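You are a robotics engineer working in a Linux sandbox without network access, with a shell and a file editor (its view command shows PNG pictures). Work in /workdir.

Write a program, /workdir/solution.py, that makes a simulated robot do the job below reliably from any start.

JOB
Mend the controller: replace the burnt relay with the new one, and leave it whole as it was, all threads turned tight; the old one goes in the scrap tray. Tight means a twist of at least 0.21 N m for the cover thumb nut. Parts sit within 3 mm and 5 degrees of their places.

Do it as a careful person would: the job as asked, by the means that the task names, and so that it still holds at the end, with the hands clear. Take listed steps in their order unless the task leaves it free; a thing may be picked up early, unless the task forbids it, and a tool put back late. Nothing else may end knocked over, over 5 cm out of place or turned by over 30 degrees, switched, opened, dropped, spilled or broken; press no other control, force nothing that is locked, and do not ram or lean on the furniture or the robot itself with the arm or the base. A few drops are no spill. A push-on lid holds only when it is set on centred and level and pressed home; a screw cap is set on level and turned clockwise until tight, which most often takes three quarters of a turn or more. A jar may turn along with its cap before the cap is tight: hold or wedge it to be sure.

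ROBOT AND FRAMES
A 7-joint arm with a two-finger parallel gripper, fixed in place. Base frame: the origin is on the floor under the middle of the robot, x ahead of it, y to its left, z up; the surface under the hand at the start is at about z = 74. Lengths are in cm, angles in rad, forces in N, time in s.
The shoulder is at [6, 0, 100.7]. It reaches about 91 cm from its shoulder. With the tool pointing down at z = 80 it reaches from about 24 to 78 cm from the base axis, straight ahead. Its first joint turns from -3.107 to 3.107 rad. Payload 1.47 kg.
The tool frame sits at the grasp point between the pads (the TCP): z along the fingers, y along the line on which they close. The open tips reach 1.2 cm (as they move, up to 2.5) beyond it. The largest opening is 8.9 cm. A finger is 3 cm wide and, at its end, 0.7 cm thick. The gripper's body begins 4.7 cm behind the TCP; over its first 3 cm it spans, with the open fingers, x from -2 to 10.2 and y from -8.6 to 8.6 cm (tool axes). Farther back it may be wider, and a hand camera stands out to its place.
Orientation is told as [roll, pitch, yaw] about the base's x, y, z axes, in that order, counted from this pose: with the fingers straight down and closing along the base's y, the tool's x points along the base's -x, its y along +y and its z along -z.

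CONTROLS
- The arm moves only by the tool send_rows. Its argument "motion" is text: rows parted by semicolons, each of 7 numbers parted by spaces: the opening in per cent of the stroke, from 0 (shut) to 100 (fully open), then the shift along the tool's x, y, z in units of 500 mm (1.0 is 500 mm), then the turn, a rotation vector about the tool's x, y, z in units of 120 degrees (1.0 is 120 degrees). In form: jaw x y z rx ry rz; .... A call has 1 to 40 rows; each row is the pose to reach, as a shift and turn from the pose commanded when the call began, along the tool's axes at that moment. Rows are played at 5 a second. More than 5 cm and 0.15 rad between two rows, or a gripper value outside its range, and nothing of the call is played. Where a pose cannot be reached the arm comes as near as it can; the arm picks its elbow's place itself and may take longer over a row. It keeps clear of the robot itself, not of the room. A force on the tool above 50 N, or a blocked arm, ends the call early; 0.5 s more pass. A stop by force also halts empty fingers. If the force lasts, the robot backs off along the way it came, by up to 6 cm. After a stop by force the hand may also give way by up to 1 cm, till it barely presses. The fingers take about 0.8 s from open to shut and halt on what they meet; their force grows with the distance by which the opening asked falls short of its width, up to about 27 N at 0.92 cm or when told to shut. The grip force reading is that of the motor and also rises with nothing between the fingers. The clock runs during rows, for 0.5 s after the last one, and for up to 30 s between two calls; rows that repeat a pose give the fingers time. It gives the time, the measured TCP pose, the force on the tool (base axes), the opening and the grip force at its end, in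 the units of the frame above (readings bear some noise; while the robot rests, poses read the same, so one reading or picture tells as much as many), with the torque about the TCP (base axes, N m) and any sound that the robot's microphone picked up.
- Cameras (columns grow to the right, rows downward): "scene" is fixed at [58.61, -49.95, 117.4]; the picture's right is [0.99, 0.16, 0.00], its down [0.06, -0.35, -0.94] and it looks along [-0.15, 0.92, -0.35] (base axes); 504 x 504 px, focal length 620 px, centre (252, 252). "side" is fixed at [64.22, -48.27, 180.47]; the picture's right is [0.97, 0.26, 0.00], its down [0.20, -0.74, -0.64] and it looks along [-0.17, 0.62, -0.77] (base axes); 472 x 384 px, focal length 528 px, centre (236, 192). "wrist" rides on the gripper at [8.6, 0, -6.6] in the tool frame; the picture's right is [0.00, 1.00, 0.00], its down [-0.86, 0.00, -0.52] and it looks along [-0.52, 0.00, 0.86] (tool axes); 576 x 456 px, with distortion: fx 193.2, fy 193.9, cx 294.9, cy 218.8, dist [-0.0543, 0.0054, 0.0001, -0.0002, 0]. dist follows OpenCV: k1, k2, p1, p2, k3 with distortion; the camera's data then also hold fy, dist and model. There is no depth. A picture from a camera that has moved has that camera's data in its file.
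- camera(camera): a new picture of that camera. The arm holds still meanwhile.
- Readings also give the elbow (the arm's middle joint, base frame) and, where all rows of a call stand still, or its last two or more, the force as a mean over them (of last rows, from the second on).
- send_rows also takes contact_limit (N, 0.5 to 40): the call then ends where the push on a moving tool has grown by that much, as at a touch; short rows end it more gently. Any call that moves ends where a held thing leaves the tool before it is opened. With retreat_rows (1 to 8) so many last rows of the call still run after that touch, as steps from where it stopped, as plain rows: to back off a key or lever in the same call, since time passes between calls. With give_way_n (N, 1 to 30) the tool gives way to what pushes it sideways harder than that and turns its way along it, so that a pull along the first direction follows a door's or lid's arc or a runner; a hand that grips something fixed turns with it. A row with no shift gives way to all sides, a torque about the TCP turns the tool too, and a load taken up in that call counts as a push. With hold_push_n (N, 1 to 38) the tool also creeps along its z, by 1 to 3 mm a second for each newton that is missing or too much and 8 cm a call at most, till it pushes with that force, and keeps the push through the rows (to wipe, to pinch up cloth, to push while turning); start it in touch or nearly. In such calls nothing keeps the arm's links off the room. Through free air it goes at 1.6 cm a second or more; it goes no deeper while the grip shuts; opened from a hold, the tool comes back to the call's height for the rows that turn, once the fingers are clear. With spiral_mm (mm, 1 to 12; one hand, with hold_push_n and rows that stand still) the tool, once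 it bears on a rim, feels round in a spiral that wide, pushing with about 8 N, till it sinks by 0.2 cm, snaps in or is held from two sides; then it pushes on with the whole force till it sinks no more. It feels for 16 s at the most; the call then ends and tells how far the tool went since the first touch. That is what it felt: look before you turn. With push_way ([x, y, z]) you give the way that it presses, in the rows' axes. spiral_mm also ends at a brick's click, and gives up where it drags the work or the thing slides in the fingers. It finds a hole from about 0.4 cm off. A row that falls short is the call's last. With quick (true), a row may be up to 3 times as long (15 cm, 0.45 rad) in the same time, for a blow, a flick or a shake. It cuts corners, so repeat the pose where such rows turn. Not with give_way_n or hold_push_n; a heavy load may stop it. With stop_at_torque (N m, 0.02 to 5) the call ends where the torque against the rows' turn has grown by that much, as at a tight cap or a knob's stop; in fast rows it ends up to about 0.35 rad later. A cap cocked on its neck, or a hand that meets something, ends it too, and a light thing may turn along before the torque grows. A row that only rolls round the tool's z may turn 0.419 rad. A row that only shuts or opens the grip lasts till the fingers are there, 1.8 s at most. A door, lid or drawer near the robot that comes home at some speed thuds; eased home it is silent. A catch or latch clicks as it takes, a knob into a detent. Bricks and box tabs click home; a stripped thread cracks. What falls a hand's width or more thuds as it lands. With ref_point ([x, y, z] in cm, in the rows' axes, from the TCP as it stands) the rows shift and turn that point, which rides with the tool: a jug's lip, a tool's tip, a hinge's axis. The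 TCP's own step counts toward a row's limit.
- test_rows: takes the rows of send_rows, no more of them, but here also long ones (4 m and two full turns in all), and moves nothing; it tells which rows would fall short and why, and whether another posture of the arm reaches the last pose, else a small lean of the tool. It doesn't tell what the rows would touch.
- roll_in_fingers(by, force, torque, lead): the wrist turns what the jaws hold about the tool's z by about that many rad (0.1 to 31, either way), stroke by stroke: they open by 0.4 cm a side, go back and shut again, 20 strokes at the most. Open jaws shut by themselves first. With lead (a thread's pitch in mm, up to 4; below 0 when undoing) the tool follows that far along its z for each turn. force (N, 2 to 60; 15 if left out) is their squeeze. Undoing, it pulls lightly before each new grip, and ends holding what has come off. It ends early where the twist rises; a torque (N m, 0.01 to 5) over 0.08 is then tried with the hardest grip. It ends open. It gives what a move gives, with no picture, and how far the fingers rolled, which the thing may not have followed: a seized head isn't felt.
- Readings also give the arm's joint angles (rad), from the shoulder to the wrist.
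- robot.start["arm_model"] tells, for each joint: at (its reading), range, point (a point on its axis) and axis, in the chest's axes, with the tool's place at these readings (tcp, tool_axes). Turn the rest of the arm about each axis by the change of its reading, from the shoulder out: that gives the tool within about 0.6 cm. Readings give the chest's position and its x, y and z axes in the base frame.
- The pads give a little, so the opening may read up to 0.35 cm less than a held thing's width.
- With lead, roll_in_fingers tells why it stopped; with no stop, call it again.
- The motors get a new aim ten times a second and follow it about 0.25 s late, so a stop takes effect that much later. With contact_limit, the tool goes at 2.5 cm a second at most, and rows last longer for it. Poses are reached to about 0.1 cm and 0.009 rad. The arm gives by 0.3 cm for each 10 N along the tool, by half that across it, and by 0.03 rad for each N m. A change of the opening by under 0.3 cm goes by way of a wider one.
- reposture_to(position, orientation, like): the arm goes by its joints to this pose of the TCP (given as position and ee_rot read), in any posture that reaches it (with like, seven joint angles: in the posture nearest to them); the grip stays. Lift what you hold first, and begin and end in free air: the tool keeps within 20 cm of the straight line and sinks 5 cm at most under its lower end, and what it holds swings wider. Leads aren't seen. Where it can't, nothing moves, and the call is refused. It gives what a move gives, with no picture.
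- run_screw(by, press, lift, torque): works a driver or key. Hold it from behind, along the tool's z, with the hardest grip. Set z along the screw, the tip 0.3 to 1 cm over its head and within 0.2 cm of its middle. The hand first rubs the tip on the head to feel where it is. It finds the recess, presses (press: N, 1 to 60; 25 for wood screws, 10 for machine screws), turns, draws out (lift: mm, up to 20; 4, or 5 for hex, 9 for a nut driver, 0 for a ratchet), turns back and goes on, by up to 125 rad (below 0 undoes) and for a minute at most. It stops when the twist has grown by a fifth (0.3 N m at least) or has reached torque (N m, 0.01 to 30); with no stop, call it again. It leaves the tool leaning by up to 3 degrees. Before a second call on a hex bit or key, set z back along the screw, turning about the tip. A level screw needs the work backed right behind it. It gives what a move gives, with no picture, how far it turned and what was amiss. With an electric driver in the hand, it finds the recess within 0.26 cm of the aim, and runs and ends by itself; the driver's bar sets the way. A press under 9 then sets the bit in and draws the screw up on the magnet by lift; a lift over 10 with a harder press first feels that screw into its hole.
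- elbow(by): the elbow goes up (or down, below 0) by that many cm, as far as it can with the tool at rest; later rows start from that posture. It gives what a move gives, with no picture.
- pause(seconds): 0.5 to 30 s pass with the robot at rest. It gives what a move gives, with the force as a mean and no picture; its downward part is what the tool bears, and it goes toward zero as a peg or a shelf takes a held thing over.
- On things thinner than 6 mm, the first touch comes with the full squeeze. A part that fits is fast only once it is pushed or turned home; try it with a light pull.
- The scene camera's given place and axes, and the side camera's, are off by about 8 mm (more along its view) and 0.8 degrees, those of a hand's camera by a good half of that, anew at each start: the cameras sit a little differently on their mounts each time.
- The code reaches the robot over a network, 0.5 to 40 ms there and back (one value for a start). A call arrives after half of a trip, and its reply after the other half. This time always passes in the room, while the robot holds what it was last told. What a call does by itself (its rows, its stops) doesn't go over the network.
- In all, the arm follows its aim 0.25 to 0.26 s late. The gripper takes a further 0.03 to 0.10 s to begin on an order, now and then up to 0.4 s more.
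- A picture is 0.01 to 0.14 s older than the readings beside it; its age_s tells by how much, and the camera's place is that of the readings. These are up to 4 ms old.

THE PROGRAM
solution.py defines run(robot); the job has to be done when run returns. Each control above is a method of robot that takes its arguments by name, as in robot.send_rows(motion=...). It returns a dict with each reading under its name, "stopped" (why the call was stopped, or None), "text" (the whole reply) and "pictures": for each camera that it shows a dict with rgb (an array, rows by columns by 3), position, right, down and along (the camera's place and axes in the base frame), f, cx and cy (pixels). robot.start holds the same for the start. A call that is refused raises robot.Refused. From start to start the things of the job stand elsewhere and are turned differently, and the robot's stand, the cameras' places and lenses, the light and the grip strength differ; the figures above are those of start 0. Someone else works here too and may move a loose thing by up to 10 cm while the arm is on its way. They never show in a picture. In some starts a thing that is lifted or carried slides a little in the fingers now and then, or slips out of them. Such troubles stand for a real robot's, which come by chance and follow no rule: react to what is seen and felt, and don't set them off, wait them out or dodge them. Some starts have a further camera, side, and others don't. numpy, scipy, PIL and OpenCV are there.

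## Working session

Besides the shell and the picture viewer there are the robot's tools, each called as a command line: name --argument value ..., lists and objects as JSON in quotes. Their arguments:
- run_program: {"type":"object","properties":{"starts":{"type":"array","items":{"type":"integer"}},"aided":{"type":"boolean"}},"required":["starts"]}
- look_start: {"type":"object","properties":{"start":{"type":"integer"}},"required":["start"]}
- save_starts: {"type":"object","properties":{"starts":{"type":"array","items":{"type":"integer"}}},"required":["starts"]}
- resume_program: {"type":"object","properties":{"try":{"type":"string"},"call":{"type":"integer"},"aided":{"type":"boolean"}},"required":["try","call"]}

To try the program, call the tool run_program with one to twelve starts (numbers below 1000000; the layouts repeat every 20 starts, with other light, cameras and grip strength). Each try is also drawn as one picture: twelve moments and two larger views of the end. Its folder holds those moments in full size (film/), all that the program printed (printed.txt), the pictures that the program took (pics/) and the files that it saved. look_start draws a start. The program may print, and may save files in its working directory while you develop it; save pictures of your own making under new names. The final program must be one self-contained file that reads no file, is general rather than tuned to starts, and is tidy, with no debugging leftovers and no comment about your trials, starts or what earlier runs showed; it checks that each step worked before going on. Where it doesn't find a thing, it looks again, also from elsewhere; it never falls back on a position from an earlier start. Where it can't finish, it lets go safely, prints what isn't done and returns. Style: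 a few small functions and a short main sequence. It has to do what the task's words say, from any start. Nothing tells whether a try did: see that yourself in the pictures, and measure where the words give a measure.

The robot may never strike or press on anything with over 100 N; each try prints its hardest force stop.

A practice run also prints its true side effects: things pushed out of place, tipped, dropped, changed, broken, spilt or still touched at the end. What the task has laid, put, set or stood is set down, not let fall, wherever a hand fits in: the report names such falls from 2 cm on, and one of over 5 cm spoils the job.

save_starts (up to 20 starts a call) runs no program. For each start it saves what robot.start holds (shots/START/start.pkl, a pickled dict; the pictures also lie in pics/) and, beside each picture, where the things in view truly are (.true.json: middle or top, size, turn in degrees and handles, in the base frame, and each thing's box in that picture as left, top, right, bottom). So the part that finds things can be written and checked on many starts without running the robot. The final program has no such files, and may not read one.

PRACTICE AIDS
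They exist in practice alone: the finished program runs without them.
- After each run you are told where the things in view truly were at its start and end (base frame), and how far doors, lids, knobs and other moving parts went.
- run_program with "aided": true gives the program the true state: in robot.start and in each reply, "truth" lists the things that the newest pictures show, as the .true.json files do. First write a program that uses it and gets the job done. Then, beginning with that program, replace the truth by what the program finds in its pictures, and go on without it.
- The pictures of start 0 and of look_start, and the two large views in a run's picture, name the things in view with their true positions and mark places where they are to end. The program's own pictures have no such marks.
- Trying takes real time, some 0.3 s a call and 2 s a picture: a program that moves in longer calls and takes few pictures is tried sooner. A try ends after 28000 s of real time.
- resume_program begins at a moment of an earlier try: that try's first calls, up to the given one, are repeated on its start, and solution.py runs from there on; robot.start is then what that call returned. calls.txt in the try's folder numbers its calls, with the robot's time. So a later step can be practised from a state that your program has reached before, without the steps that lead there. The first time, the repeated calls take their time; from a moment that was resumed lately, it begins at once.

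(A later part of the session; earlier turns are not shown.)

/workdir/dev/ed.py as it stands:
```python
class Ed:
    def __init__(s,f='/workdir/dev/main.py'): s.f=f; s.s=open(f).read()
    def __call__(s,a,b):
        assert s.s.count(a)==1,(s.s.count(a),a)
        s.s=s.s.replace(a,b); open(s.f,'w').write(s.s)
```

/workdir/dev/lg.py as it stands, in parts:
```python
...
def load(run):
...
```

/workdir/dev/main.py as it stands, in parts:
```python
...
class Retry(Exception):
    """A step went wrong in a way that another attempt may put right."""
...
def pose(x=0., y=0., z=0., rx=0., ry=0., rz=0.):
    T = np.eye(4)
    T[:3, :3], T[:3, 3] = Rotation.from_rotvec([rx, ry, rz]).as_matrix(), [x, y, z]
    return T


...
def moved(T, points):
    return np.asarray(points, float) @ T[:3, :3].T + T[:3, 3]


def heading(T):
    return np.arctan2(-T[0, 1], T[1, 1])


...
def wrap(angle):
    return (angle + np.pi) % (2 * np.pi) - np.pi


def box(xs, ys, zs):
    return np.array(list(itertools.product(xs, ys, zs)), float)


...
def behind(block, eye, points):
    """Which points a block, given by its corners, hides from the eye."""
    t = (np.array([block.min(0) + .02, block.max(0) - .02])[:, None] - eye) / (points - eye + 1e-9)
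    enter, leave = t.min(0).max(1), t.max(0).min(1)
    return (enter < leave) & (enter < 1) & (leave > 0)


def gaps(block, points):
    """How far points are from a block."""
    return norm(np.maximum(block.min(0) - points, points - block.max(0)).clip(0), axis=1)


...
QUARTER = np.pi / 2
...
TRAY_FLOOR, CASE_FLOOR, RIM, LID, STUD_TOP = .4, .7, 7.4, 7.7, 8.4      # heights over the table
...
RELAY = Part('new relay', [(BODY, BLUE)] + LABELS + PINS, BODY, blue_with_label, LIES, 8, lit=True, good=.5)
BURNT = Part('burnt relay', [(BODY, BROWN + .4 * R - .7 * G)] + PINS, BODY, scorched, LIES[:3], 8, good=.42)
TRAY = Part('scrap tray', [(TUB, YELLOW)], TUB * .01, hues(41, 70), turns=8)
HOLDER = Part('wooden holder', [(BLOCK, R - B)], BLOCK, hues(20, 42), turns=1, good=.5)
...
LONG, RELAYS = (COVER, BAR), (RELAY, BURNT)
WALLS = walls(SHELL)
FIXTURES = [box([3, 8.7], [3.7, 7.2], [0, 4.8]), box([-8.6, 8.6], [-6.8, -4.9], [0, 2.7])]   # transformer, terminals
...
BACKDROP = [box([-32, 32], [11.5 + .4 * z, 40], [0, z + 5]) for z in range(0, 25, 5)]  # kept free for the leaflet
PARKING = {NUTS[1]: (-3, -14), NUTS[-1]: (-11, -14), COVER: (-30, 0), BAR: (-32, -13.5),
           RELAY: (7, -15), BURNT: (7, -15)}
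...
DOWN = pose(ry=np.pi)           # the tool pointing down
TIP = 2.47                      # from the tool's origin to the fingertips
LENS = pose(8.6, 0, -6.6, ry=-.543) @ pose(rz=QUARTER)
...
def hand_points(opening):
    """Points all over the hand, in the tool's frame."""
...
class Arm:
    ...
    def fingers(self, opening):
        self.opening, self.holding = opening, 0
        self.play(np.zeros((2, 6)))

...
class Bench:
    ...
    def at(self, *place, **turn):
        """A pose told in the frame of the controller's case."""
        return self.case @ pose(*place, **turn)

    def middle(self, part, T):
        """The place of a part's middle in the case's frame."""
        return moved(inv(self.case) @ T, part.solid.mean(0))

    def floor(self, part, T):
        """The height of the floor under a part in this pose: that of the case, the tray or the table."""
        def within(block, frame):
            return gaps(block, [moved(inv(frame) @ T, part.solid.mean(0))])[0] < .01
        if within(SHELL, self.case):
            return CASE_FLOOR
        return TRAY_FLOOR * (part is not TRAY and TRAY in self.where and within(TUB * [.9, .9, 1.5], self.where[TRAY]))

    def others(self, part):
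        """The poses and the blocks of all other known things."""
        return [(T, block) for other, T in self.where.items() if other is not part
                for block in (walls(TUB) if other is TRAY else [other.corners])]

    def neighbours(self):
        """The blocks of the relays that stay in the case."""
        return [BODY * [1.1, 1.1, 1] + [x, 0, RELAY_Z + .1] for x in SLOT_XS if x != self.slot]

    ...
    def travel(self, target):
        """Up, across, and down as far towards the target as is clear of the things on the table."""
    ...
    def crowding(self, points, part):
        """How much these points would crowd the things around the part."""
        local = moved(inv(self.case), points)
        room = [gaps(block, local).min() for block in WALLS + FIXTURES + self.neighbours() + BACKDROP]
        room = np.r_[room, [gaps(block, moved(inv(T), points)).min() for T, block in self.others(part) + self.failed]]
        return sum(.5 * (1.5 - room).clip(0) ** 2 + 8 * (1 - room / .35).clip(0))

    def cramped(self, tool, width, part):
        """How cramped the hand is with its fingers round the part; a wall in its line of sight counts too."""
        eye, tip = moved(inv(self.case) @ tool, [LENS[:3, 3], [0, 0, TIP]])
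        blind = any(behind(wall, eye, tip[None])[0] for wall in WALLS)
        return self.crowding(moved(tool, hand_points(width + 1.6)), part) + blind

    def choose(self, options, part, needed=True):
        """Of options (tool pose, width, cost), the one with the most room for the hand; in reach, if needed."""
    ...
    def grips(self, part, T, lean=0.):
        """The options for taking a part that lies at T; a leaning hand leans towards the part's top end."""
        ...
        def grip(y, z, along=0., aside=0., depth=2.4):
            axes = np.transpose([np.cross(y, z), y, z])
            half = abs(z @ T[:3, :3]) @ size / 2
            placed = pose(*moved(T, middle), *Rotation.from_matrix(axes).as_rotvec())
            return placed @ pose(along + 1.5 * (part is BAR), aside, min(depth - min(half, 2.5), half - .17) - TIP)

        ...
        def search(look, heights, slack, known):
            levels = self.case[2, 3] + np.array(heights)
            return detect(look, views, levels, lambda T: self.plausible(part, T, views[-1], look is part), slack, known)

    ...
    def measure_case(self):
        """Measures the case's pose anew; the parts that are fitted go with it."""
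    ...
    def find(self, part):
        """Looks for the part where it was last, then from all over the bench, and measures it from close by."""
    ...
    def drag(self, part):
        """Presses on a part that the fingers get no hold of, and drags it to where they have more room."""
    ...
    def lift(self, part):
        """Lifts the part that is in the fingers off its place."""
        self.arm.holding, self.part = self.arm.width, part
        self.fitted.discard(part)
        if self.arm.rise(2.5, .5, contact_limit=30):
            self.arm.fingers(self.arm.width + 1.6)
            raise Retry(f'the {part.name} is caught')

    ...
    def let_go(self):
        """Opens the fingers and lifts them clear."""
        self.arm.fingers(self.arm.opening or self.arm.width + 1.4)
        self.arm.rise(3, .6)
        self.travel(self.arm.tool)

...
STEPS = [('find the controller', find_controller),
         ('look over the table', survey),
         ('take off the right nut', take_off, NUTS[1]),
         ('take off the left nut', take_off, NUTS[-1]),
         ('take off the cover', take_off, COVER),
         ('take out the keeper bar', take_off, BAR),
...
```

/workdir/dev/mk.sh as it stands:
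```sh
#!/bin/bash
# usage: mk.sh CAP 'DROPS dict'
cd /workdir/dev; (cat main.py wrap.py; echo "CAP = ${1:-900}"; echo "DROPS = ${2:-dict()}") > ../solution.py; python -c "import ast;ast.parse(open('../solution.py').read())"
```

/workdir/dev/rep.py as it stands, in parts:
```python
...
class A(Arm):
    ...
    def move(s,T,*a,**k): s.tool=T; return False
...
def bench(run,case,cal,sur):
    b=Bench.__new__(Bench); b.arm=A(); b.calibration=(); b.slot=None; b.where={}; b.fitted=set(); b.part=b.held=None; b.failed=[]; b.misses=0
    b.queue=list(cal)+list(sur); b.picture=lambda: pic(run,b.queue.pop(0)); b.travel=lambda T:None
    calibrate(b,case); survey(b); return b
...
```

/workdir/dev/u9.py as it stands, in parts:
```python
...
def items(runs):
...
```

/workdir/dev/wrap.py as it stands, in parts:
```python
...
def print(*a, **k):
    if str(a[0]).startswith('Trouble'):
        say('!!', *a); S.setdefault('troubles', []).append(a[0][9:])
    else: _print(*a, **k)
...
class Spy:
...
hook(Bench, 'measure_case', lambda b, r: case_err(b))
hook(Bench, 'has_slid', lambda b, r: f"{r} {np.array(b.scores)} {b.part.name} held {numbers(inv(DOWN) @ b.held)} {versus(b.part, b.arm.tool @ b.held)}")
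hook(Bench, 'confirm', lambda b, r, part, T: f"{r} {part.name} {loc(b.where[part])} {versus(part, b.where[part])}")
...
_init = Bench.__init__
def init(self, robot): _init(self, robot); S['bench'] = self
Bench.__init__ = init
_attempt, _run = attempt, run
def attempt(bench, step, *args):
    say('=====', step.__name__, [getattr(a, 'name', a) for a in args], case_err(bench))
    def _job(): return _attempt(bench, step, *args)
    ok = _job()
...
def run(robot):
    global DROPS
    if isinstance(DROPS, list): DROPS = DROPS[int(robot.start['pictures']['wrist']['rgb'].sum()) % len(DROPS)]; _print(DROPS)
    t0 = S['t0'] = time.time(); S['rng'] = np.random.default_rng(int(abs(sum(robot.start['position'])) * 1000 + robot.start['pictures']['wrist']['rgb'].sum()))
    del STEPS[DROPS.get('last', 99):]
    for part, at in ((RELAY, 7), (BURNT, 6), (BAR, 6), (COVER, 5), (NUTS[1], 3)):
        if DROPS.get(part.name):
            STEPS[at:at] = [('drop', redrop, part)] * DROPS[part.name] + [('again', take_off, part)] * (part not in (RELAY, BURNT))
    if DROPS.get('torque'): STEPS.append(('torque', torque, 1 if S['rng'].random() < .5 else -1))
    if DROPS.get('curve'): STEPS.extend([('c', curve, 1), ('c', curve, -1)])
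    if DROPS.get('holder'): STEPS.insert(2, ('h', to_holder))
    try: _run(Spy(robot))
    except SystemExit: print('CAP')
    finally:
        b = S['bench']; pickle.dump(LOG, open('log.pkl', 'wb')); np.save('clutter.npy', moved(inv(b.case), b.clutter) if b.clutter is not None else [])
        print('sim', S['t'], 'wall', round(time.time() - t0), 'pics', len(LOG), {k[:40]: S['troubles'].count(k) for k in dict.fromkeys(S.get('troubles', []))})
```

```bash
cd /workdir/dev; export OMP_NUM_THREADS=1; cat > strad2.py <<'EOF'
import glob,re,sys,numpy as np
from main import *
from rep import A
np.set_printoptions(precision=1, suppress=True, linewidth=200)
b=Bench.__new__(Bench); b.arm=A(); b.case=pose(40,35,74,rz=-.8); b.slot=0; b.where={}; b.fitted=set(); b.failed=[]
rows=[]
for f in sorted(glob.glob('/workdir/runs/0[12]*/trace.txt')):
    if int(f.split('/')[3][:3])<21: continue
    L=open(f).read().split('\n'); last=None; G0=None
    for k,l in enumerate(L):
        m=re.search(r'\* find (new relay|burnt relay) \[(.*?)\]',l)
        if m:
            T=pose(*map(float,m[2].split())); part={'n':RELAY,'b':BURNT}[m[1][0]]; c=moved(T,part.solid.mean(0))
            last=(part,c,T) if abs(c[0])<13 and abs(c[1])<8 and (abs(c[1])>.5 or T[2,2]<.99) else None
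        if not last: continue
        m=re.search(r'grasp>(move) .*?\[(.*?)\] F .* w ([\d.]+)',l)
        if m:
            G=b.case@pose(*map(float,m[2].split()))@DOWN; w=float(m[3]); part,c,T=last
            opts=list(b.grips(part,b.case@T))
            def st(g,w): 
                a,bb=moved(inv(b.case)@g,[[0,-w/2-.8,TIP],[0,w/2+.8,TIP]]); return any(behind(W,a,bb[None])[0] for W in WALLS)
            g,wd,e=min(opts,key=lambda o:norm((o[0]-G)[:2,3])+.3*abs((o[0]-G)[2,3])+5*norm((o[0]-G)[:3,:3]))
            nxt=' '.join(L[k+1:k+14])
            res='blocked' if re.search('in the way',' '.join(L[k+1:k+3])) else 'missed' if 'missed' in nxt else 'slip' if 'slipped' in nxt else 'caught' if 'caught' in nxt else 'OK'
            best=min(b.cramped(o[0],o[1],part) for o in opts if not st(o[0],o[1])) if any(not st(o[0],o[1]) for o in opts) else 99
            if not st(g,wd): rows.append((b.cramped(g,wd,part),e,best,res,part.name[0],c,f.split('/')[3]))
for r in sorted(rows,key=lambda r:r[0]): print('%.1f extra %.1f best %.1f'%r[:3],*r[3:])
EOF
python strad2.py; grep -h -B3 -A12 "drag>" ../runs/02[36]*/trace.txt | grep -E "\* find|drag>(play|move) " | cut -c1-200 | head -40
```

```text
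0.0 extra 0.4 best 0.0 OK n [-0.  -0.   5.2] 023_start69
0.0 extra 0.2 best 0.0 OK b [-0.1 -0.2  5.2] 026_start94
0.0 extra 0.4 best 0.0 OK n [-0.6  1.8  5. ] 026_start92
0.0 extra 0.7 best 0.0 OK b [-0.2 -0.3  5.4] 021_start30
0.0 extra 0.3 best 0.0 missed b [-0.1  0.4  5. ] 021_start30
0.1 extra 0.4 best 0.0 OK n [ 3.9 -7.9  8.8] 023_start60
0.1 extra 2.1 best 0.0 OK n [-1.2 -0.1  4.8] 023_start60
0.3 extra 0.5 best 0.0 OK b [0.  0.1 5.3] 021_start41
0.3 extra 1.6 best 0.1 OK b [ 1.5 -4.3  3.5] 021_start41
0.4 extra 1.5 best 0.1 OK n [ 3.5 -4.6  3.6] 023_start67
0.4 extra 2.2 best 0.2 OK b [-3.1  4.   2.5] 021_start34
0.4 extra 0.4 best 0.0 OK n [-2.7  5.2  2.8] 023_start64
0.4 extra 1.6 best 0.0 OK n [-2.6 -3.9  3.5] 026_start87
0.4 extra 6.0 best 0.1 slip n [ 3.6 -3.7  3.5] 023_start68
0.4 extra 2.1 best 0.1 OK n [-2.8 -3.3  3.6] 026_start87
0.4 extra 5.0 best 0.0 missed n [ 2.6 -4.1  3.3] 026_start92
0.5 extra 1.8 best 0.0 OK n [ 3.4 -3.6  3.8] 023_start61
0.5 extra 0.1 best 0.0 OK n [ 6.1 -3.7  4.1] 023_start69
0.5 extra 2.2 best 0.0 OK n [0.6 0.2 4.9] 023_start68
0.5 extra 1.4 best 0.0 OK n [ 6.3 -4.3  3.7] 021_start41
0.6 extra 2.1 best 0.0 OK n [0.5 0.1 4.9] 023_start66
0.6 extra 4.1 best 0.1 slip n [ 3.5 -4.   3.6] 023_start61
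0.6 extra 1.8 best 0.0 blocked n [-1.1  0.   4.8] 023_start78
0.6 extra 1.6 best 0.0 slip n [-2.6  5.7  2.8] 023_start64
0.6 extra 2.7 best 0.0 OK n [ 1.5 -0.1  4.6] 026_start90
0.6 extra 5.8 best 0.0 slip n [ 3.9 -4.2  3.1] 023_start61
0.7 extra 2.3 best 0.0 OK n [-0.8 -0.5  4.8] 023_start78
0.7 extra 1.9 best 0.0 OK n [-1.4 -4.2  4.6] 023_start78
0.7 extra 1.8 best 0.1 OK n [-3.9 -4.   3.4] 023_start69
0.7 extra 4.4 best 0.6 missed b [9.7 1.9 5. ] 026_start85
0.7 extra 6.2 best 0.1 OK n [ 3.  -3.9  4. ] 026_start92
1.0 extra 0.4 best 0.0 OK n [ 2.5 -4.6  3.5] 026_start88
1.0 extra 1.4 best 0.6 OK n [8.8 0.  4.3] 023_start63
1.1 extra 3.2 best 0.0 OK n [ 3.4 -4.2  3.9] 023_start68
1.1 extra 1.8 best 0.1 OK n [ 1.  -4.1  3.4] 023_start66
1.1 extra 2.2 best 0.2 OK n [2.3 1.5 4.7] 023_start66
1.3 extra 3.1 best 0.4 missed n [-1.8  5.4  2.2] 021_start37
1.3 extra 1.9 best 0.0 OK n [ 4.1 -4.   3.5] 023_start68
1.4 extra 6.8 best 1.4 blocked b [9.8 2.3 3.6] 026_start85
1.5 extra 1.6 best 0.3 OK b [-3.5  5.2  2.4] 024_start72
2.5 extra 5.6 best 2.2 blocked b [9.7 1.8 3.6] 026_start85
3.2 extra 3.0 best 1.3 OK n [-1.3  4.5  2. ] 021_start41
3.3 extra 3.6 best 0.0 missed n [0.5 0.1 4.9] 023_start66
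6.6 extra 2.8 best 6.1 slip n [-7.7  5.   2.4] 023_start61
8.2 extra 3.4 best 0.7 OK b [-1.8  4.6  2.5] 021_start34
9.2 extra 3.4 best 7.8 blocked b [12.6  2.5  3.6] 026_start85
9.2 extra 3.1 best 1.1 blocked n [-1.5  5.3  2.6] 021_start37
9.2 extra 3.4 best 7.3 blocked b [-8.8  4.2  2.6] 021_start33
9.3 extra 2.3 best 6.1 blocked b [-8.8  4.2  2.6] 021_start33
9.4 extra 1.6 best 6.4 blocked n [-7.7  5.1  2.4] 023_start61
9.4 extra 4.7 best 7.0 blocked b [12.3  3.2  3.6] 021_start29
9.5 extra 3.8 best 9.5 blocked b [12.7  2.7  2.4] 026_start85
9.5 extra 3.8 best 9.5 blocked b [12.7  2.7  2.4] 026_start85
9.5 extra 3.5 best 1.5 blocked b [12.1  2.3  2.7] 021_start31
9.5 extra 3.8 best 9.5 blocked b [12.7  2.7  2.4] 026_start85
9.6 extra 3.5 best 9.2 blocked b [12.8  3.1  3.5] 021_start29
9.6 extra 3.5 best 9.2 blocked b [12.8  3.2  3.4] 021_start29
9.7 extra 3.4 best 6.5 blocked b [12.2  2.8  3.6] 021_start40
9.8 extra 3.4 best 6.6 blocked b [12.1  2.9  3.6] 021_start40
9.9 extra 3.5 best 7.6 blocked b [12.3  3.3  3.5] 021_start29
10.0 extra 3.6 best 5.7 blocked b [10.6  3.6  4.5] 021_start42
10.0 extra 4.6 best 2.5 blocked b [9.9 2.6 3.5] 021_start43
10.1 extra 3.6 best 5.8 blocked b [10.6  3.5  4.4] 021_start42
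11.4 extra 4.3 best 10.0 blocked b [10.5  3.2  4.8] 021_start42
13.8 extra 5.2 best 9.0 blocked b [10.1  2.4  2.5] 021_start43
14.9 extra 4.8 best 14.9 blocked b [10.8  2.8  2.4] 026_start85
15.0 extra 1.6 best 0.4 blocked n [-4.4  5.5  2.2] 021_start37
15.2 extra 3.5 best 8.6 blocked b [12.2  3.2  3.6] 021_start29
16.3 extra 3.8 best 7.0 blocked b [12.9  4.  -0.2] 021_start43
18.6 extra 4.1 best 1.2 blocked b [10.6  2.   3.8] 021_start29
18.8 extra 2.9 best 18.8 blocked b [11.   3.7  3.7] 021_start40
18.9 extra 3.0 best 18.8 blocked b [10.9  3.8  4.1] 021_start40
19.0 extra 3.2 best 9.7 blocked b [10.3  3.2  5.1] 021_start42
19.1 extra 4.7 best 7.5 blocked b [12.4  3.3  3.5] 021_start29
19.3 extra 3.7 best 7.4 blocked b [10.5  3.2  3.5] 021_start31
20.8 extra 2.8 best 18.1 slip b [10.7  3.9  4.9] 021_start42
22.7 extra 4.0 best 8.2 blocked b [-8.9  6.7  2.1] 021_start33
22.8 extra 4.0 best 9.1 blocked b [-8.6  7.2  2.1] 021_start33
23.6 extra 4.1 best 18.8 blocked b [11.   3.9  3.7] 021_start40
24.5 extra 4.2 best 18.3 blocked b [10.7  3.8  3.7] 021_start40
26.2 extra 4.6 best 18.6 blocked b [11.   3.6  3.7] 021_start40
  591.1 * find burnt relay [10.8   7.07  2.37  1.57 -0.14 -0.14] ERR [-0.02 -0.04 -0.03] yaw -0.0 tilt 90/90 cpu 12.0
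  609.7 * find burnt relay [10.82  7.07  2.37  1.57 -0.14 -0.14] ERR [-0.01 -0.04 -0.03] yaw -0.2 tilt 90/90 cpu 11.3
  632.0    take>grasp>drag>move  {'contact_limit': 3} [10.3   4.22  6.54  0.    0.   -1.57] F [-0.8, -0.1, 1.2] Mz 0.02 w 0.0 q [ 0.35 -0.22  0.77  0.06] ['stopped in row 11: the force on the tool cha
  647.8 * find burnt relay [11.47  5.61  2.37  1.56 -0.18 -0.18] ERR [ 0.03  0.02 -0.03] yaw -1.0 tilt 90/90 cpu 9.4
  792.7 * find burnt relay [11.45  5.57  2.37  1.56 -0.19 -0.19] ERR [-0.01 -0.03 -0.03] yaw -1.5 tilt 90/90 cpu 13.1
  812.4 * find burnt relay [11.44  5.59  2.37  1.56 -0.18 -0.18] ERR [ 0.01 -0.01 -0.03] yaw -0.8 tilt 90/90 cpu 9.7
  833.8    take>grasp>drag>move  {'contact_limit': 3} [10.85  2.73  6.53  0.    0.   -1.57] F [0.0, 0.4, 0.3] Mz -0.01 w 0.0 q [ 0.51 -0.32  0.76  0.12] ['stopped in row 11: the force on the tool chan
 1035.0 * find burnt relay [13.19  5.52  2.37  1.57 -0.13 -0.13] ERR [ 0.06  0.03 -0.03] yaw 0.5 tilt 90/90 cpu 7.5
 1049.1 * find burnt relay [13.17  5.55  2.37  1.57 -0.13 -0.13] ERR [ 0.06  0.06 -0.03] yaw 0.9 tilt 90/90 cpu 8.4
 1069.6    take>grasp>drag>move  {'contact_limit': 3} [12.61  2.77  6.54  0.   -0.   -1.57] F [0.2, 0.1, 0.2] Mz 0.01 w 0.0 q [ 0.44 -0.27  0.76  0.05] ['stopped in row 11: the force on the tool chang
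 1085.1 * find burnt relay [15.43  3.83  0.14  0.35 -0.22 -0.09] ERR [0.23 0.05 0.02] yaw 1.7 tilt 24/90 cpu 7.4
 1564.7 * find burnt relay [15.84 13.16  3.07 -0.56  1.46 -2.3 ] ERR [ 0.25 -1.7   1.54] yaw 65.4 tilt 67/180 cpu 6.9
 1574.4 * find burnt relay [15.91 12.88  3.32 -0.53  1.47 -2.32] ERR [ 0.25 -2.02  1.8 ] yaw 63.6 tilt 67/180 cpu 6.6
 1592.0    take>grasp>drag>move  {'contact_limit': 3} [17.83  9.92  7.57 -0.   -0.    3.14] F [0.3, -0.2, -0.1] Mz 0.02 w 0.0 q [ 0.2  -0.18  1.23  1.46] 
 1602.8 * find burnt relay [15.86 12.95  3.32 -0.54  1.46 -2.31] ERR [ 0.23 -1.94  1.8 ] yaw 64.5 tilt 67/180 cpu 6.8
```

```bash
cd /workdir/dev; export OMP_NUM_THREADS=1; cat > e9.py <<'EOF'
from ed import Ed
sub = Ed()
sub('''        """How cramped the hand is with its fingers round the part; a wall in its line of sight counts too."""
        eye, tip = moved(inv(self.case) @ tool, [LENS[:3, 3], [0, 0, TIP]])
        blind = any(behind(wall, eye, tip[None])[0] for wall in WALLS)
        return self.crowding(moved(tool, hand_points(width + 1.6)), part) + blind
''', '''        """How cramped the hand is round the part. What is between the tips counts, as does a wall before the lens."""
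        eye, tip = moved(inv(self.case) @ tool, [LENS[:3, 3], [0, 0, TIP]])
        blind = any(behind(wall, eye, tip[None])[0] for wall in WALLS)
        between = box([0], np.linspace(-.5, .5, 25) * (width + 1.6), [TIP])
        return self.crowding(moved(tool, np.r_[hand_points(width + 1.6), between]), part) + blind
''')
sub('''                yield grip(y, z / norm(z), *shift), shares @ size, oddness + off_centre
''', '''                yield grip(y, z / norm(z), *shift), shares @ size, oddness + off_centre
                if not (shift[1] or part in self.fitted or part in LONG):      # the fingers barely clear it
                    yield grip(y, z / norm(z), *shift), shares @ size - 1, oddness + off_centre + 1.5
''')
EOF
python e9.py; cat > poses.py <<'EOF'
import glob,re,pickle,numpy as np
from main import *
out=[]
for f in sorted(glob.glob('/workdir/runs/0[12]*/trace.txt')):
    if int(f.split('/')[3][:3])<21: continue
    seen=[]
    for l in open(f):
        if 'INJECTED' in l: seen=[]
        m=re.search(r'\* find (new relay|burnt relay) \[(.*?)\]',l)
        if m:
            T=pose(*map(float,m[2].split())); part={'n':RELAY,'b':BURNT}[m[1][0]]; c=moved(T,part.solid.mean(0))
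            if abs(c[0])<11.4 and abs(c[1])<6.3 and (abs(c[1])>.5 or T[2,2]<.99) and all(norm(c-s)>1 for s in seen):
                seen.append(c); out.append((f.split('/')[3],m[1],T))
for c,T in pickle.load(open('poses107.pkl','rb'))[:2]: out.append(('107','new relay',inv(c)@T))
pickle.dump(out,open('incase.pkl','wb')); print(len(out))
EOF
python poses.py; cat > ev.py <<'EOF'
import pickle,time
from main import *
from rep import A
np.set_printoptions(precision=1, suppress=True, linewidth=200)
b=Bench.__new__(Bench); b.arm=A(); b.case=pose(40,35,74,rz=-.8); b.slot=0; b.where={}; b.fitted=set(); b.failed=[]
for run,name,T in pickle.load(open('incase.pkl','rb')):
    part=RELAY if name[0]=='n' else BURNT; t0=time.time()
    g,w,e=b.choose(b.grips(part,b.case@T),part); L=inv(b.case)@g; c=b.cramped(g,w,part)
    if c+e>4.5: print(run[-10:],name[0],moved(T,part.solid.mean(0)),'up',abs(T[2,:3]),'cramped %.1f extra %.1f w %.1f'%(c,e,w),'tips',moved(L,[[0,-w/2-.8,TIP],[0,w/2+.8,TIP]]).ravel(),'%.1fs'%(time.time()-t0))
EOF
python ev.py
```

```text
55
21_start29 b [10.8  2.2  3.8] up [0.3 0.2 0.9] cramped 9.9 extra 5.0 w 5.2 tips [11.8 -1.4  3.5 11.8  5.4  3.5] 0.6s
21_start31 b [10.8  5.2  2.2] up [0.2 1.  0. ] cramped 19.2 extra 0.8 w 2.7 tips [13.1  4.8  2.1  8.8  4.7  1.2] 0.5s
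21_start31 b [10.5  3.2  3.5] up [0.2 0.3 0.9] cramped 11.0 extra 3.6 w 4.7 tips [10.6 -0.5  3.2 10.6  5.7  3.2] 0.4s
21_start33 b [-8.8  4.2  2.6] up [0.1 0.6 0.8] cramped 6.8 extra 4.1 w 6.2 tips [ -4.7   4.2   2.3 -12.4   4.2   2.3] 0.4s
21_start33 b [-7.6  5.8  2.1] up [0.  0.4 0.9] cramped 0.7 extra 7.9 w 5.6 tips [ -3.5   5.    2.9 -10.6   5.    2.9] 0.4s
21_start34 b [-1.8  4.6  2.5] up [0.  1.  0.1] cramped 0.7 extra 4.1 w 5.7 tips [ 1.   4.7  1.9 -6.3  4.7  1.9] 0.4s
21_start40 b [10.9  3.7  3.7] up [0.2 0.  1. ] cramped 18.6 extra 2.2 w 3.3 tips [11.3  0.7  3.4 13.7  5.   3.4] 0.4s
21_start42 b [10.5  3.2  4.8] up [0.4 0.1 0.9] cramped 10.5 extra 3.1 w 4.1 tips [10.7  0.3  5.6 10.7  6.   5.6] 0.4s
21_start42 b [10.9  5.8  3.8] up [1.  0.1 0.2] cramped 10.1 extra 4.2 w 5.1 tips [10.5  2.3  4.4 10.5  9.   4.4] 0.4s
21_start42 b [11.4  5.   4.1] up [1.  0.  0.2] cramped 10.5 extra 4.7 w 4.1 tips [10.1  2.1  4.6 10.1  7.8  4.6] 0.4s
21_start43 b [9.9 2.6 3.5] up [0.2 0.  1. ] cramped 8.0 extra 6.3 w 4.5 tips [11.6 -0.9  3.2 11.6  5.2  3.2] 0.4s
21_start43 b [10.1  2.4  2.5] up [0.1 0.3 0.9] cramped 10.0 extra 7.4 w 4.9 tips [11.9 -0.9  3.3 11.9  5.6  3.3] 0.4s
21_start43 b [11.   4.   2.6] up [0.2 0.2 1. ] cramped 19.0 extra 1.5 w 3.3 tips [11.1  1.2  1.8 11.   6.   2.6] 0.4s
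23_start61 n [-7.7  5.1  2.4] up [0. 1. 0.] cramped 9.4 extra 0.4 w 5.0 tips [ -4.8   5.2   1.7 -11.4   4.8   1.6] 0.4s
23_start61 n [ 3.9 -4.2  3.1] up [0.9 0.1 0.4] cramped 0.6 extra 5.8 w 6.5 tips [ 7.6 -4.   4.  -0.5 -4.   4. ] 0.4s
23_start63 n [-9.8 -4.4  3.1] up [0.8 0.6 0.1] cramped 9.7 extra 2.3 w 3.3 tips [-12.1  -3.7   2.2  -8.5  -5.6   5. ] 0.4s
23_start68 n [ 3.6 -3.7  3.5] up [0.2 0.9 0.4] cramped 0.2 extra 6.7 w 5.6 tips [ 6.9 -4.3  4.6 -0.3 -4.3  4.6] 0.4s
26_start85 b [9.8 2.3 3.6] up [0. 0. 1.] cramped 10.7 extra 3.9 w 4.2 tips [ 9.8 -1.1  3.3  9.8  4.7  3.3] 0.4s
26_start85 b [9.7 1.9 5. ] up [0.2 0.  1. ] cramped 0.9 extra 4.4 w 4.7 tips [ 9.8 -1.3  5.8  9.8  5.   5.8] 0.4s
26_start85 b [10.4  4.2  2.4] up [0. 1. 0.] cramped 18.7 extra 0.4 w 2.7 tips [12.6  4.3  1.6  8.3  5.   1.6] 0.4s
26_start85 b [10.8  2.8  2.4] up [0. 1. 0.] cramped 18.7 extra 2.1 w 2.7 tips [13.2  3.5  1.7  9.   4.5  1.7] 0.4s
26_start92 n [ 2.6 -4.1  3.3] up [0.9 0.3 0.3] cramped 0.4 extra 5.0 w 6.2 tips [ 6.9 -3.9  4.4 -1.  -3.9  4.4] 0.4s
107 n [0.8 5.2 2.8] up [0. 0. 1.] cramped 9.4 extra 0.4 w 2.7 tips [ 2.9  5.1  3.3 -1.4  5.3  3.3] 0.4s
107 n [0.8 5.  3.4] up [0.  0.7 0.7] cramped 7.0 extra 1.6 w 2.7 tips [ 3.   5.3  4.9 -1.4  5.4  4.9] 0.5s
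```

```bash
cd /workdir/dev; export OMP_NUM_THREADS=1; cat > e10.py <<'EOF'
from ed import Ed
sub = Ed()
s = sub.s
a = s.index("    def crowding(self, points, part):"); b = s.index("    def choose(self, options")
sub(s[a:b], '''    def obstacles(self, part):
        """The poses and the blocks of all that may be in the way of the hand or the part."""
        return [(self.case, block) for block in WALLS + FIXTURES + self.neighbours() + BACKDROP] + self.others(part)

    def cramped(self, tool, width, part):
        """How cramped the hand is round the part. A wall before the lens counts a little, one in the jaws much."""
        half, blocks = width / 2 + .8, [(self.case, wall) for wall in WALLS] + self.others(part)
        starts, ends = np.array([LENS[:3, 3], [0, -half, TIP]]), np.array([[0, 0, TIP], [0, half, TIP]])
        blind, astride = np.any([behind(block, moved(inv(T) @ tool, starts), moved(inv(T) @ tool, ends))
                                 for T, block in blocks], axis=0)
        return crowding(moved(tool, hand_points(2 * half)), self.obstacles(part) + self.failed) + blind + 20 * astride

''')
sub('''def gaps(block, points):
    """How far points are from a block."""
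    return norm(np.maximum(block.min(0) - points, points - block.max(0)).clip(0), axis=1)
''', '''def gaps(block, points):
    """How far points are from a block."""
    return norm(np.maximum(block.min(0) - points, points - block.max(0)).clip(0), axis=1)


def crowding(points, obstacles):
    """How much the points crowd these (pose, block) pairs: a little for each that is near, 9 for each that they hit."""
    room = np.array([gaps(block, (points - T[:3, 3]) @ T[:3, :3]).min() for T, block in obstacles])
    return sum(.5 * (1.5 - room).clip(0) ** 2 + 8 * (1 - room / .35).clip(0))
''')
sub('''        if self.misses > 3 and part not in self.fitted:
            self.drag(part)
        arm, T = self.arm, self.find(part)
        grip, width, _ = self.choose(self.grips(part, T, lean), part)
''', '''        arm, T = self.arm, self.find(part)
        grip, width, _ = self.choose(self.grips(part, T, lean), part)
        if part not in self.fitted:
            wedged = self.cramped(grip, width, part) * (part in RELAYS and self.floor(part, T) == CASE_FLOOR)
            if ((wedged > 6 or self.misses > 3) and self.drag(part, T)) or wedged > 12:
                raise Retry(f'the fingers have no room round the {part.name}')
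''')
sub("        self.failed, self.misses, held = [], 0, inv(arm.tool) @ T\n", "        held = inv(arm.tool) @ T\n")
s = sub.s
a = s.index("    def drag(self, part):"); b = s.index("    def lift(self, part):")
sub(s[a:b], '''    def drag(self, part, T):
        """Presses on a part and drags it to where the fingers have more room; tells whether it found such a way."""
        def hardship(S):
            return min(self.cramped(tool, width, part) + extra for tool, width, extra in self.grips(part, S))

        arm, obstacles, now, options = self.arm, self.obstacles(part), hardship(T), []
        core = moved(T, box(*np.linspace(part.solid.min(0) + .4, part.solid.max(0) - .4, 5).T))
        top = pose(*core[core[:, 2] > core[:, 2].max() - .8].mean(0) + [0, 0, TIP], rz=heading(self.case))
        for angle, length in itertools.product(np.arange(8) * QUARTER / 2, (1.2, 3)):
            way = length * self.at(rz=angle)[:3, 0]
            rub = crowding(np.r_[core + way / 2, core + way], obstacles) - crowding(core, obstacles)
            then = hardship(pose(*way) @ T) if rub < 6 else now
            for tool in [top @ pose(rz=k * QUARTER) @ DOWN for k in range(4)] * int(then < now - 2):
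                options.append((tool, -1.6, then + rub + self.cramped(pose(*way) @ tool, -1.6, part), way))
        if not options:
            return False
        tool, _, _, way = self.choose(options, part)
        self.failed, self.misses = [], 0
        arm.fingers(0)
        self.travel(tool)
        if arm.move(pose(z=-1) @ tool, .6, contact_limit=3):
            arm.play(np.outer(np.linspace(0, 1, 13), [*way @ arm.tool[:3, :3], 0, 0, 0]), hold_push_n=3, give_way_n=4)
        self.let_go()
        return True

''')
sub('''            raise Retry(f'the {part.name} is caught')
''', '''            raise Retry(f'the {part.name} is caught')
        self.failed, self.misses = [], 0
''')
sub('''    if bench.slot is None:
        view = bench.measure_case()[0]
''', '''    view = bench.measure_case()[0]
    if bench.slot is None:
''')
EOF
python e10.py; grep -n "crowding" main.py; awk 'length>120 {print FNR": "$0}' main.py; cat > ev.py <<'EOF'
import pickle,time
from main import *
from rep import A
np.set_printoptions(precision=1, suppress=True, linewidth=200)
b=Bench.__new__(Bench); b.arm=A(); b.case=pose(40,35,74,rz=-.8); b.slot=0; b.where={TRAY:b.at(25,6),HOLDER:b.at(23.5,-8.5)}; b.fitted=set(); b.failed=[]
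b.travel=lambda T:setattr(b.arm,'tool',T); b.let_go=lambda:0; b.arm.fingers=lambda o:0
def mv(T,*a,**k): b.arm.tool=T; return True
b.arm.move=mv
def play(rows,**k): b.way=b.arm.tool[:3,:3]@rows[-1][:3]
b.arm.play=play
for run,name,T in pickle.load(open('incase.pkl','rb')):
    part=RELAY if name[0]=='n' else BURNT; T=b.case@T
    for k in range(4):
        t0=time.time()
        g,w,e=b.choose(b.grips(part,T),part); L=inv(b.case)@g; c=b.cramped(g,w,part)
        if c>3 or k: print(' '*10 if k else run[-10:],name[0],b.middle(part,T),'up',abs(T[2,:3]),'cramped %.1f extra %.1f w %.1f'%(c,e,w),'tips',moved(L,[[0,-w/2-.8,TIP],[0,w/2+.8,TIP]]).ravel())
        if c<=6: break
        if not b.drag(part,T): print('            no way %.1fs'%(time.time()-t0)); break
        print('            drag',b.way@b.case[:3,:3],'hand cramped %.1f'%b.cramped(pose(z=1)@b.arm.tool,-1.6,part),'%.1fs'%(time.time()-t0)); T=pose(*b.way)@T
EOF
python ev.py
```

```text
81:def crowding(points, obstacles):
622:        return crowding(moved(tool, hand_points(2 * half)), self.obstacles(part) + self.failed) + blind + 20 * astride
814:            rub = crowding(np.r_[core + way / 2, core + way], obstacles) - crowding(core, obstacles)
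21_start29 b [10.8  2.2  3.8] up [0.3 0.2 0.9] cramped 5.4 extra 3.3 w 5.2 tips [10.9 -1.4  3.5 10.9  5.4  3.5]
21_start31 b [10.8  5.2  2.2] up [0.2 1.  0. ] cramped 19.2 extra 2.3 w 1.7 tips [12.6  4.8  2.   9.3  4.7  1.3]
            no way 2.2s
21_start31 b [10.5  3.2  3.5] up [0.2 0.3 0.9] cramped 7.7 extra 3.6 w 4.7 tips [10.6 -0.5  3.2 10.6  5.7  3.2]
            no way 2.2s
21_start33 b [-8.8  4.2  2.6] up [0.1 0.6 0.8] cramped 6.8 extra 4.1 w 6.2 tips [ -4.7   4.2   2.3 -12.4   4.2   2.3]
            drag [ 3. -0. -0.] hand cramped 0.2 6.6s
           b [-5.8  4.2  2.6] up [0.1 0.6 0.8] cramped 0.8 extra 4.1 w 6.2 tips [-1.7  4.2  2.3 -9.4  4.2  2.3]
21_start40 b [10.9  3.7  3.7] up [0.2 0.  1. ] cramped 20.1 extra 1.5 w 2.3 tips [10.1  1.9  3.4 12.   5.4  3.4]
            drag [-0.8 -0.8 -0. ] hand cramped 0.3 8.9s
           b [10.1  2.9  3.7] up [0.2 0.  1. ] cramped 8.6 extra 6.2 w 4.8 tips [11.  -0.8  3.4 11.   5.5  3.4]
            no way 2.1s
21_start42 b [10.5  3.2  4.8] up [0.4 0.1 0.9] cramped 10.5 extra 3.1 w 4.1 tips [10.7  0.3  5.6 10.7  6.   5.6]
            drag [-0.8 -0.8 -0. ] hand cramped 0.0 2.9s
           b [9.7 2.4 4.8] up [0.4 0.1 0.9] cramped 1.0 extra 4.3 w 4.1 tips [ 9.9 -1.   5.6  9.9  4.7  5.6]
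21_start42 b [10.9  5.8  3.8] up [1.  0.1 0.2] cramped 19.6 extra 3.5 w 3.3 tips [9.8 2.8 4.1 8.1 7.4 4.5]
            drag [ 3. -0. -0.] hand cramped 9.9 12.9s
           b [13.9  5.8  3.8] up [1.  0.1 0.2] cramped 1.2 extra 3.5 w 3.3 tips [14.   9.   3.4 15.7  4.4  3. ]
21_start42 b [11.4  5.   4.1] up [1.  0.  0.2] cramped 16.4 extra 3.3 w 3.1 tips [11.   2.6  3.5 11.   7.3  3.5]
            drag [ 3. -0. -0.] hand cramped 9.2 7.2s
           b [14.4  5.   4.1] up [1.  0.  0.2] cramped 0.8 extra 2.3 w 3.3 tips [15.2  7.6  3.3 16.   2.7  3.5]
21_start43 b [10.1  2.4  2.5] up [0.1 0.3 0.9] cramped 9.6 extra 5.2 w 4.9 tips [10.2 -0.9  3.3 10.2  5.6  3.3]
            drag [ 1.2 -0.  -0. ] hand cramped 1.0 7.9s
           b [11.3  2.4  2.5] up [0.1 0.3 0.9] cramped 2.1 extra 6.9 w 4.9 tips [10.6 -0.9  3.3 10.6  5.6  3.3]
21_start43 b [11.   4.   2.6] up [0.2 0.2 1. ] cramped 19.0 extra 1.5 w 3.3 tips [11.1  1.2  1.8 11.   6.   2.6]
            no way 4.3s
23_start61 n [-7.7  5.1  2.4] up [0. 1. 0.] cramped 9.4 extra 0.4 w 5.0 tips [ -4.8   5.2   1.7 -11.4   4.8   1.6]
            drag [ 3. -0. -0.] hand cramped 0.1 8.8s
           n [-4.7  5.1  2.4] up [0. 1. 0.] cramped 0.5 extra 0.4 w 5.0 tips [-1.8  5.2  1.7 -8.4  4.8  1.6]
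23_start63 n [-9.8 -4.4  3.1] up [0.8 0.6 0.1] cramped 9.7 extra 2.3 w 3.3 tips [-12.1  -3.7   2.2  -8.5  -5.6   5. ]
            no way 2.3s
26_start85 b [10.4  4.2  2.4] up [0. 1. 0.] cramped 18.7 extra 0.4 w 2.7 tips [12.6  4.3  1.6  8.3  5.   1.6]
            no way 4.3s
26_start85 b [10.8  2.8  2.4] up [0. 1. 0.] cramped 14.5 extra 4.8 w 5.5 tips [10.9 -0.8  2.8 10.9  6.3  2.8]
            no way 2.9s
107 n [0.8 5.2 2.8] up [0. 0. 1.] cramped 9.4 extra 0.4 w 2.7 tips [ 2.9  5.1  3.3 -1.4  5.3  3.3]
            drag [-3.  0.  0.] hand cramped 0.2 6.5s
           n [-2.2  5.2  2.8] up [0. 0. 1.] cramped 0.3 extra 0.4 w 2.7 tips [-0.1  5.1  3.3 -4.4  5.3  3.3]
107 n [0.8 5.  3.4] up [0.  0.7 0.7] cramped 7.0 extra 1.6 w 2.7 tips [ 3.   5.3  4.9 -1.4  5.4  4.9]
            drag [-3.  0.  0.] hand cramped 0.2 5.4s
           n [-2.2  5.   3.4] up [0.  0.7 0.7] cramped 0.3 extra 0.4 w 2.7 tips [-0.   5.3  3.8 -4.4  5.4  3.8]
```

```bash
cd /workdir/dev; export OMP_NUM_THREADS=1; cat > e11.py <<'EOF'
from ed import Ed
sub = Ed()
sub('''        half, blocks = width / 2 + .8, [(self.case, wall) for wall in WALLS] + self.others(part)
        starts, ends = np.array([LENS[:3, 3], [0, -half, TIP]]), np.array([[0, 0, TIP], [0, half, TIP]])
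        blind, astride = np.any([behind(block, moved(inv(T) @ tool, starts), moved(inv(T) @ tool, ends))
                                 for T, block in blocks], axis=0)
''', '''        half = width / 2 + .8
        starts, ends = moved(tool, [LENS[:3, 3], [0, -half, TIP]]), moved(tool, [[0, 0, TIP], [0, half, TIP]])
        blind, astride = barred(starts, ends, [(self.case, wall) for wall in WALLS] + self.others(part))
''')
sub('''def crowding(points, obstacles):
    """How much the points crowd these (pose, block) pairs: a little for each that is near, 9 for each that they hit."""
    room = np.array([gaps(block, (points - T[:3, 3]) @ T[:3, :3]).min() for T, block in obstacles])
''', '''def barred(starts, ends, obstacles):
    """Which of the straight ways from the starts to the ends meet an obstacle, given as a pose and a block."""
    return np.any([behind(block, moved(inv(T), starts), moved(inv(T), ends)) for T, block in obstacles], axis=0)


def crowding(points, obstacles):
    """How much the points crowd the obstacles: a little for each that is near, about 9 for each that they hit."""
    room = np.array([gaps(block, moved(inv(T), points)).min() for T, block in obstacles])
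''')
sub('''            rub = crowding(np.r_[core + way / 2, core + way], obstacles) - crowding(core, obstacles)
            then = hardship(pose(*way) @ T) if rub < 6 else now
            for tool in [top @ pose(rz=k * QUARTER) @ DOWN for k in range(4)] * int(then < now - 2):
                options.append((tool, -1.6, then + rub + self.cramped(pose(*way) @ tool, -1.6, part), way))
''', '''            free = barred(core, core + way, obstacles).sum() <= barred(core, core, obstacles).sum()
            then = hardship(pose(*way) @ T) if free else now
            if then < now - 2:
                options += [(tool, -1.6, then + self.cramped(pose(*way) @ tool, -1.6, part), way) for tool in presses]
''')
sub('''+ [0, 0, TIP], rz=heading(self.case))
        for angle, length''', '''+ [0, 0, TIP], rz=heading(self.case))
        presses = [top @ pose(rz=k * QUARTER) @ DOWN for k in range(4)]
        for angle, length''')
EOF
python e11.py; awk 'length>120 {print FNR": "$0}' main.py; python ev.py
python - <<'EOF'
import re
s=open('/workdir/dev/wrap.py').read()
s=s.replace("{np.array(b.scores)} ","")
if 'STATE' not in s:
    s=s.replace("robot.start['pictures']['wrist']['rgb'].sum()))\n    del","(0 if DROPS.get('resume') else robot.start['pictures']['wrist']['rgb'].sum())))\n    del")
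    s=s.replace("def init(self, robot): _init(self, robot); S['bench'] = self","""def init(self, robot):
    _init(self, robot); S['bench'] = self
    if DROPS.get('resume'):
        import base64; st = pickle.loads(base64.b64decode(STATE)); parts = {p.name: p for p in (*PARKING, TRAY, HOLDER)}
        self.case, self.calibration, self.clutter, self.slot = st['case'], st['calibration'], st['clutter'], st['slot']
        self.where = {parts[k]: T for k, T in st['where'].items()}; self.where[RELAY] = self.at(); self.arm.opening = 3; self.let_go()""")
    s=s.replace("    try: _run(Spy(robot))","    del STEPS[:DROPS.get('resume', 0)]\n    try: _run(Spy(robot))")
open('/workdir/dev/wrap.py','w').write(s)
EOF
grep -n "resume" wrap.py | cut -c1-160; ./mk.sh 1500 "dict(resume=7,last=8)"; python -c "
import base64;print('STATE =',base64.b64encode(open('state107.pkl','rb').read()))" >> ../solution.py; wc -c ../solution.py
```

```text
21_start29 b [10.8  2.2  3.8] up [0.3 0.2 0.9] cramped 5.4 extra 3.3 w 5.2 tips [10.9 -1.4  3.5 10.9  5.4  3.5]
21_start31 b [10.8  5.2  2.2] up [0.2 1.  0. ] cramped 19.2 extra 2.3 w 1.7 tips [12.6  4.8  2.   9.3  4.7  1.3]
            drag [ 0. -3. -0.] hand cramped 0.9 3.5s
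           b [10.8  2.2  2.2] up [0.2 1.  0. ] cramped 3.1 extra 2.9 w 5.1 tips [10.8 -1.6  3.  10.8  5.1  3. ]
21_start31 b [10.5  3.2  3.5] up [0.2 0.3 0.9] cramped 7.7 extra 3.6 w 4.7 tips [10.6 -0.5  3.2 10.6  5.7  3.2]
            no way 2.2s
21_start33 b [-8.8  4.2  2.6] up [0.1 0.6 0.8] cramped 6.8 extra 4.1 w 6.2 tips [ -4.7   4.2   2.3 -12.4   4.2   2.3]
            drag [ 3. -0.  0.] hand cramped 0.2 6.3s
           b [-5.8  4.2  2.6] up [0.1 0.6 0.8] cramped 0.8 extra 4.1 w 6.2 tips [-1.7  4.2  2.3 -9.4  4.2  2.3]
21_start40 b [10.9  3.7  3.7] up [0.2 0.  1. ] cramped 20.1 extra 1.5 w 2.3 tips [10.1  1.9  3.4 12.   5.4  3.4]
            drag [-0.  -1.2  0. ] hand cramped 0.3 4.2s
           b [10.9  2.5  3.7] up [0.2 0.  1. ] cramped 8.1 extra 4.5 w 4.8 tips [11.  -1.2  3.4 11.   5.2  3.4]
            drag [-1.2  0.  -0. ] hand cramped 0.6 4.1s
           b [9.7 2.5 3.7] up [0.2 0.  1. ] cramped 1.6 extra 6.2 w 4.8 tips [10.7 -1.2  3.4 10.7  5.2  3.4]
21_start42 b [10.5  3.2  4.8] up [0.4 0.1 0.9] cramped 10.5 extra 3.1 w 4.1 tips [10.7  0.3  5.6 10.7  6.   5.6]
            drag [-0.  -1.2  0. ] hand cramped 0.2 4.2s
           b [10.5  2.   4.8] up [0.4 0.1 0.9] cramped 1.6 extra 1.9 w 4.1 tips [10.7 -0.9  4.5 10.7  4.8  4.5]
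21_start42 b [10.9  5.8  3.8] up [1.  0.1 0.2] cramped 19.6 extra 3.5 w 3.3 tips [9.8 2.8 4.1 8.1 7.4 4.5]
            drag [ 0. -3. -0.] hand cramped 9.6 2.8s
           b [10.9  2.8  3.8] up [1.  0.1 0.2] cramped 3.8 extra 4.2 w 5.1 tips [10.5 -1.1  3.3 10.5  5.6  3.3]
21_start42 b [11.4  5.   4.1] up [1.  0.  0.2] cramped 16.4 extra 3.3 w 3.1 tips [11.   2.6  3.5 11.   7.3  3.5]
            drag [-0. -3.  0.] hand cramped 7.9 2.9s
           b [11.4  2.   4.1] up [1.  0.  0.2] cramped 6.5 extra 1.8 w 4.1 tips [11.  -0.9  3.5 11.   4.8  3.5]
            no way 2.8s
21_start43 b [10.1  2.4  2.5] up [0.1 0.3 0.9] cramped 9.6 extra 5.2 w 4.9 tips [10.2 -0.9  3.3 10.2  5.6  3.3]
            no way 1.4s
21_start43 b [11.   4.   2.6] up [0.2 0.2 1. ] cramped 19.0 extra 1.5 w 3.3 tips [11.1  1.2  1.8 11.   6.   2.6]
            no way 4.1s
23_start61 n [-7.7  5.1  2.4] up [0. 1. 0.] cramped 9.4 extra 0.4 w 5.0 tips [ -4.8   5.2   1.7 -11.4   4.8   1.6]
            drag [ 3. -0. -0.] hand cramped 0.1 8.2s
           n [-4.7  5.1  2.4] up [0. 1. 0.] cramped 0.5 extra 0.4 w 5.0 tips [-1.8  5.2  1.7 -8.4  4.8  1.6]
23_start63 n [-9.8 -4.4  3.1] up [0.8 0.6 0.1] cramped 9.7 extra 2.3 w 3.3 tips [-12.1  -3.7   2.2  -8.5  -5.6   5. ]
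            no way 2.7s
26_start85 b [10.4  4.2  2.4] up [0. 1. 0.] cramped 18.7 extra 0.4 w 2.7 tips [12.6  4.3  1.6  8.3  5.   1.6]
            no way 4.7s
26_start85 b [10.8  2.8  2.4] up [0. 1. 0.] cramped 14.5 extra 4.8 w 5.5 tips [10.9 -0.8  2.8 10.9  6.3  2.8]
            no way 3.4s
107 n [0.8 5.2 2.8] up [0. 0. 1.] cramped 9.4 extra 0.4 w 2.7 tips [ 2.9  5.1  3.3 -1.4  5.3  3.3]
            drag [-3.  0.  0.] hand cramped 0.2 7.1s
           n [-2.2  5.2  2.8] up [0. 0. 1.] cramped 0.3 extra 0.4 w 2.7 tips [-0.1  5.1  3.3 -4.4  5.3  3.3]
107 n [0.8 5.  3.4] up [0.  0.7 0.7] cramped 7.0 extra 1.6 w 2.7 tips [ 3.   5.3  4.9 -1.4  5.4  4.9]
            drag [-3.  0.  0.] hand cramped 0.2 6.0s
           n [-2.2  5.   3.4] up [0.  0.7 0.7] cramped 0.3 extra 0.4 w 2.7 tips [-0.   5.3  3.8 -4.4  5.4  3.8]
129:    if DROPS.get('resume'):
145:    t0 = S['t0'] = time.time(); S['rng'] = np.random.default_rng(int(abs(sum(robot.start['position'])) * 1000 + (0 if DROPS.get('resume') else robot.start['
153:    del STEPS[:DROPS.get('resume', 0)]
128582 ../solution.py
```

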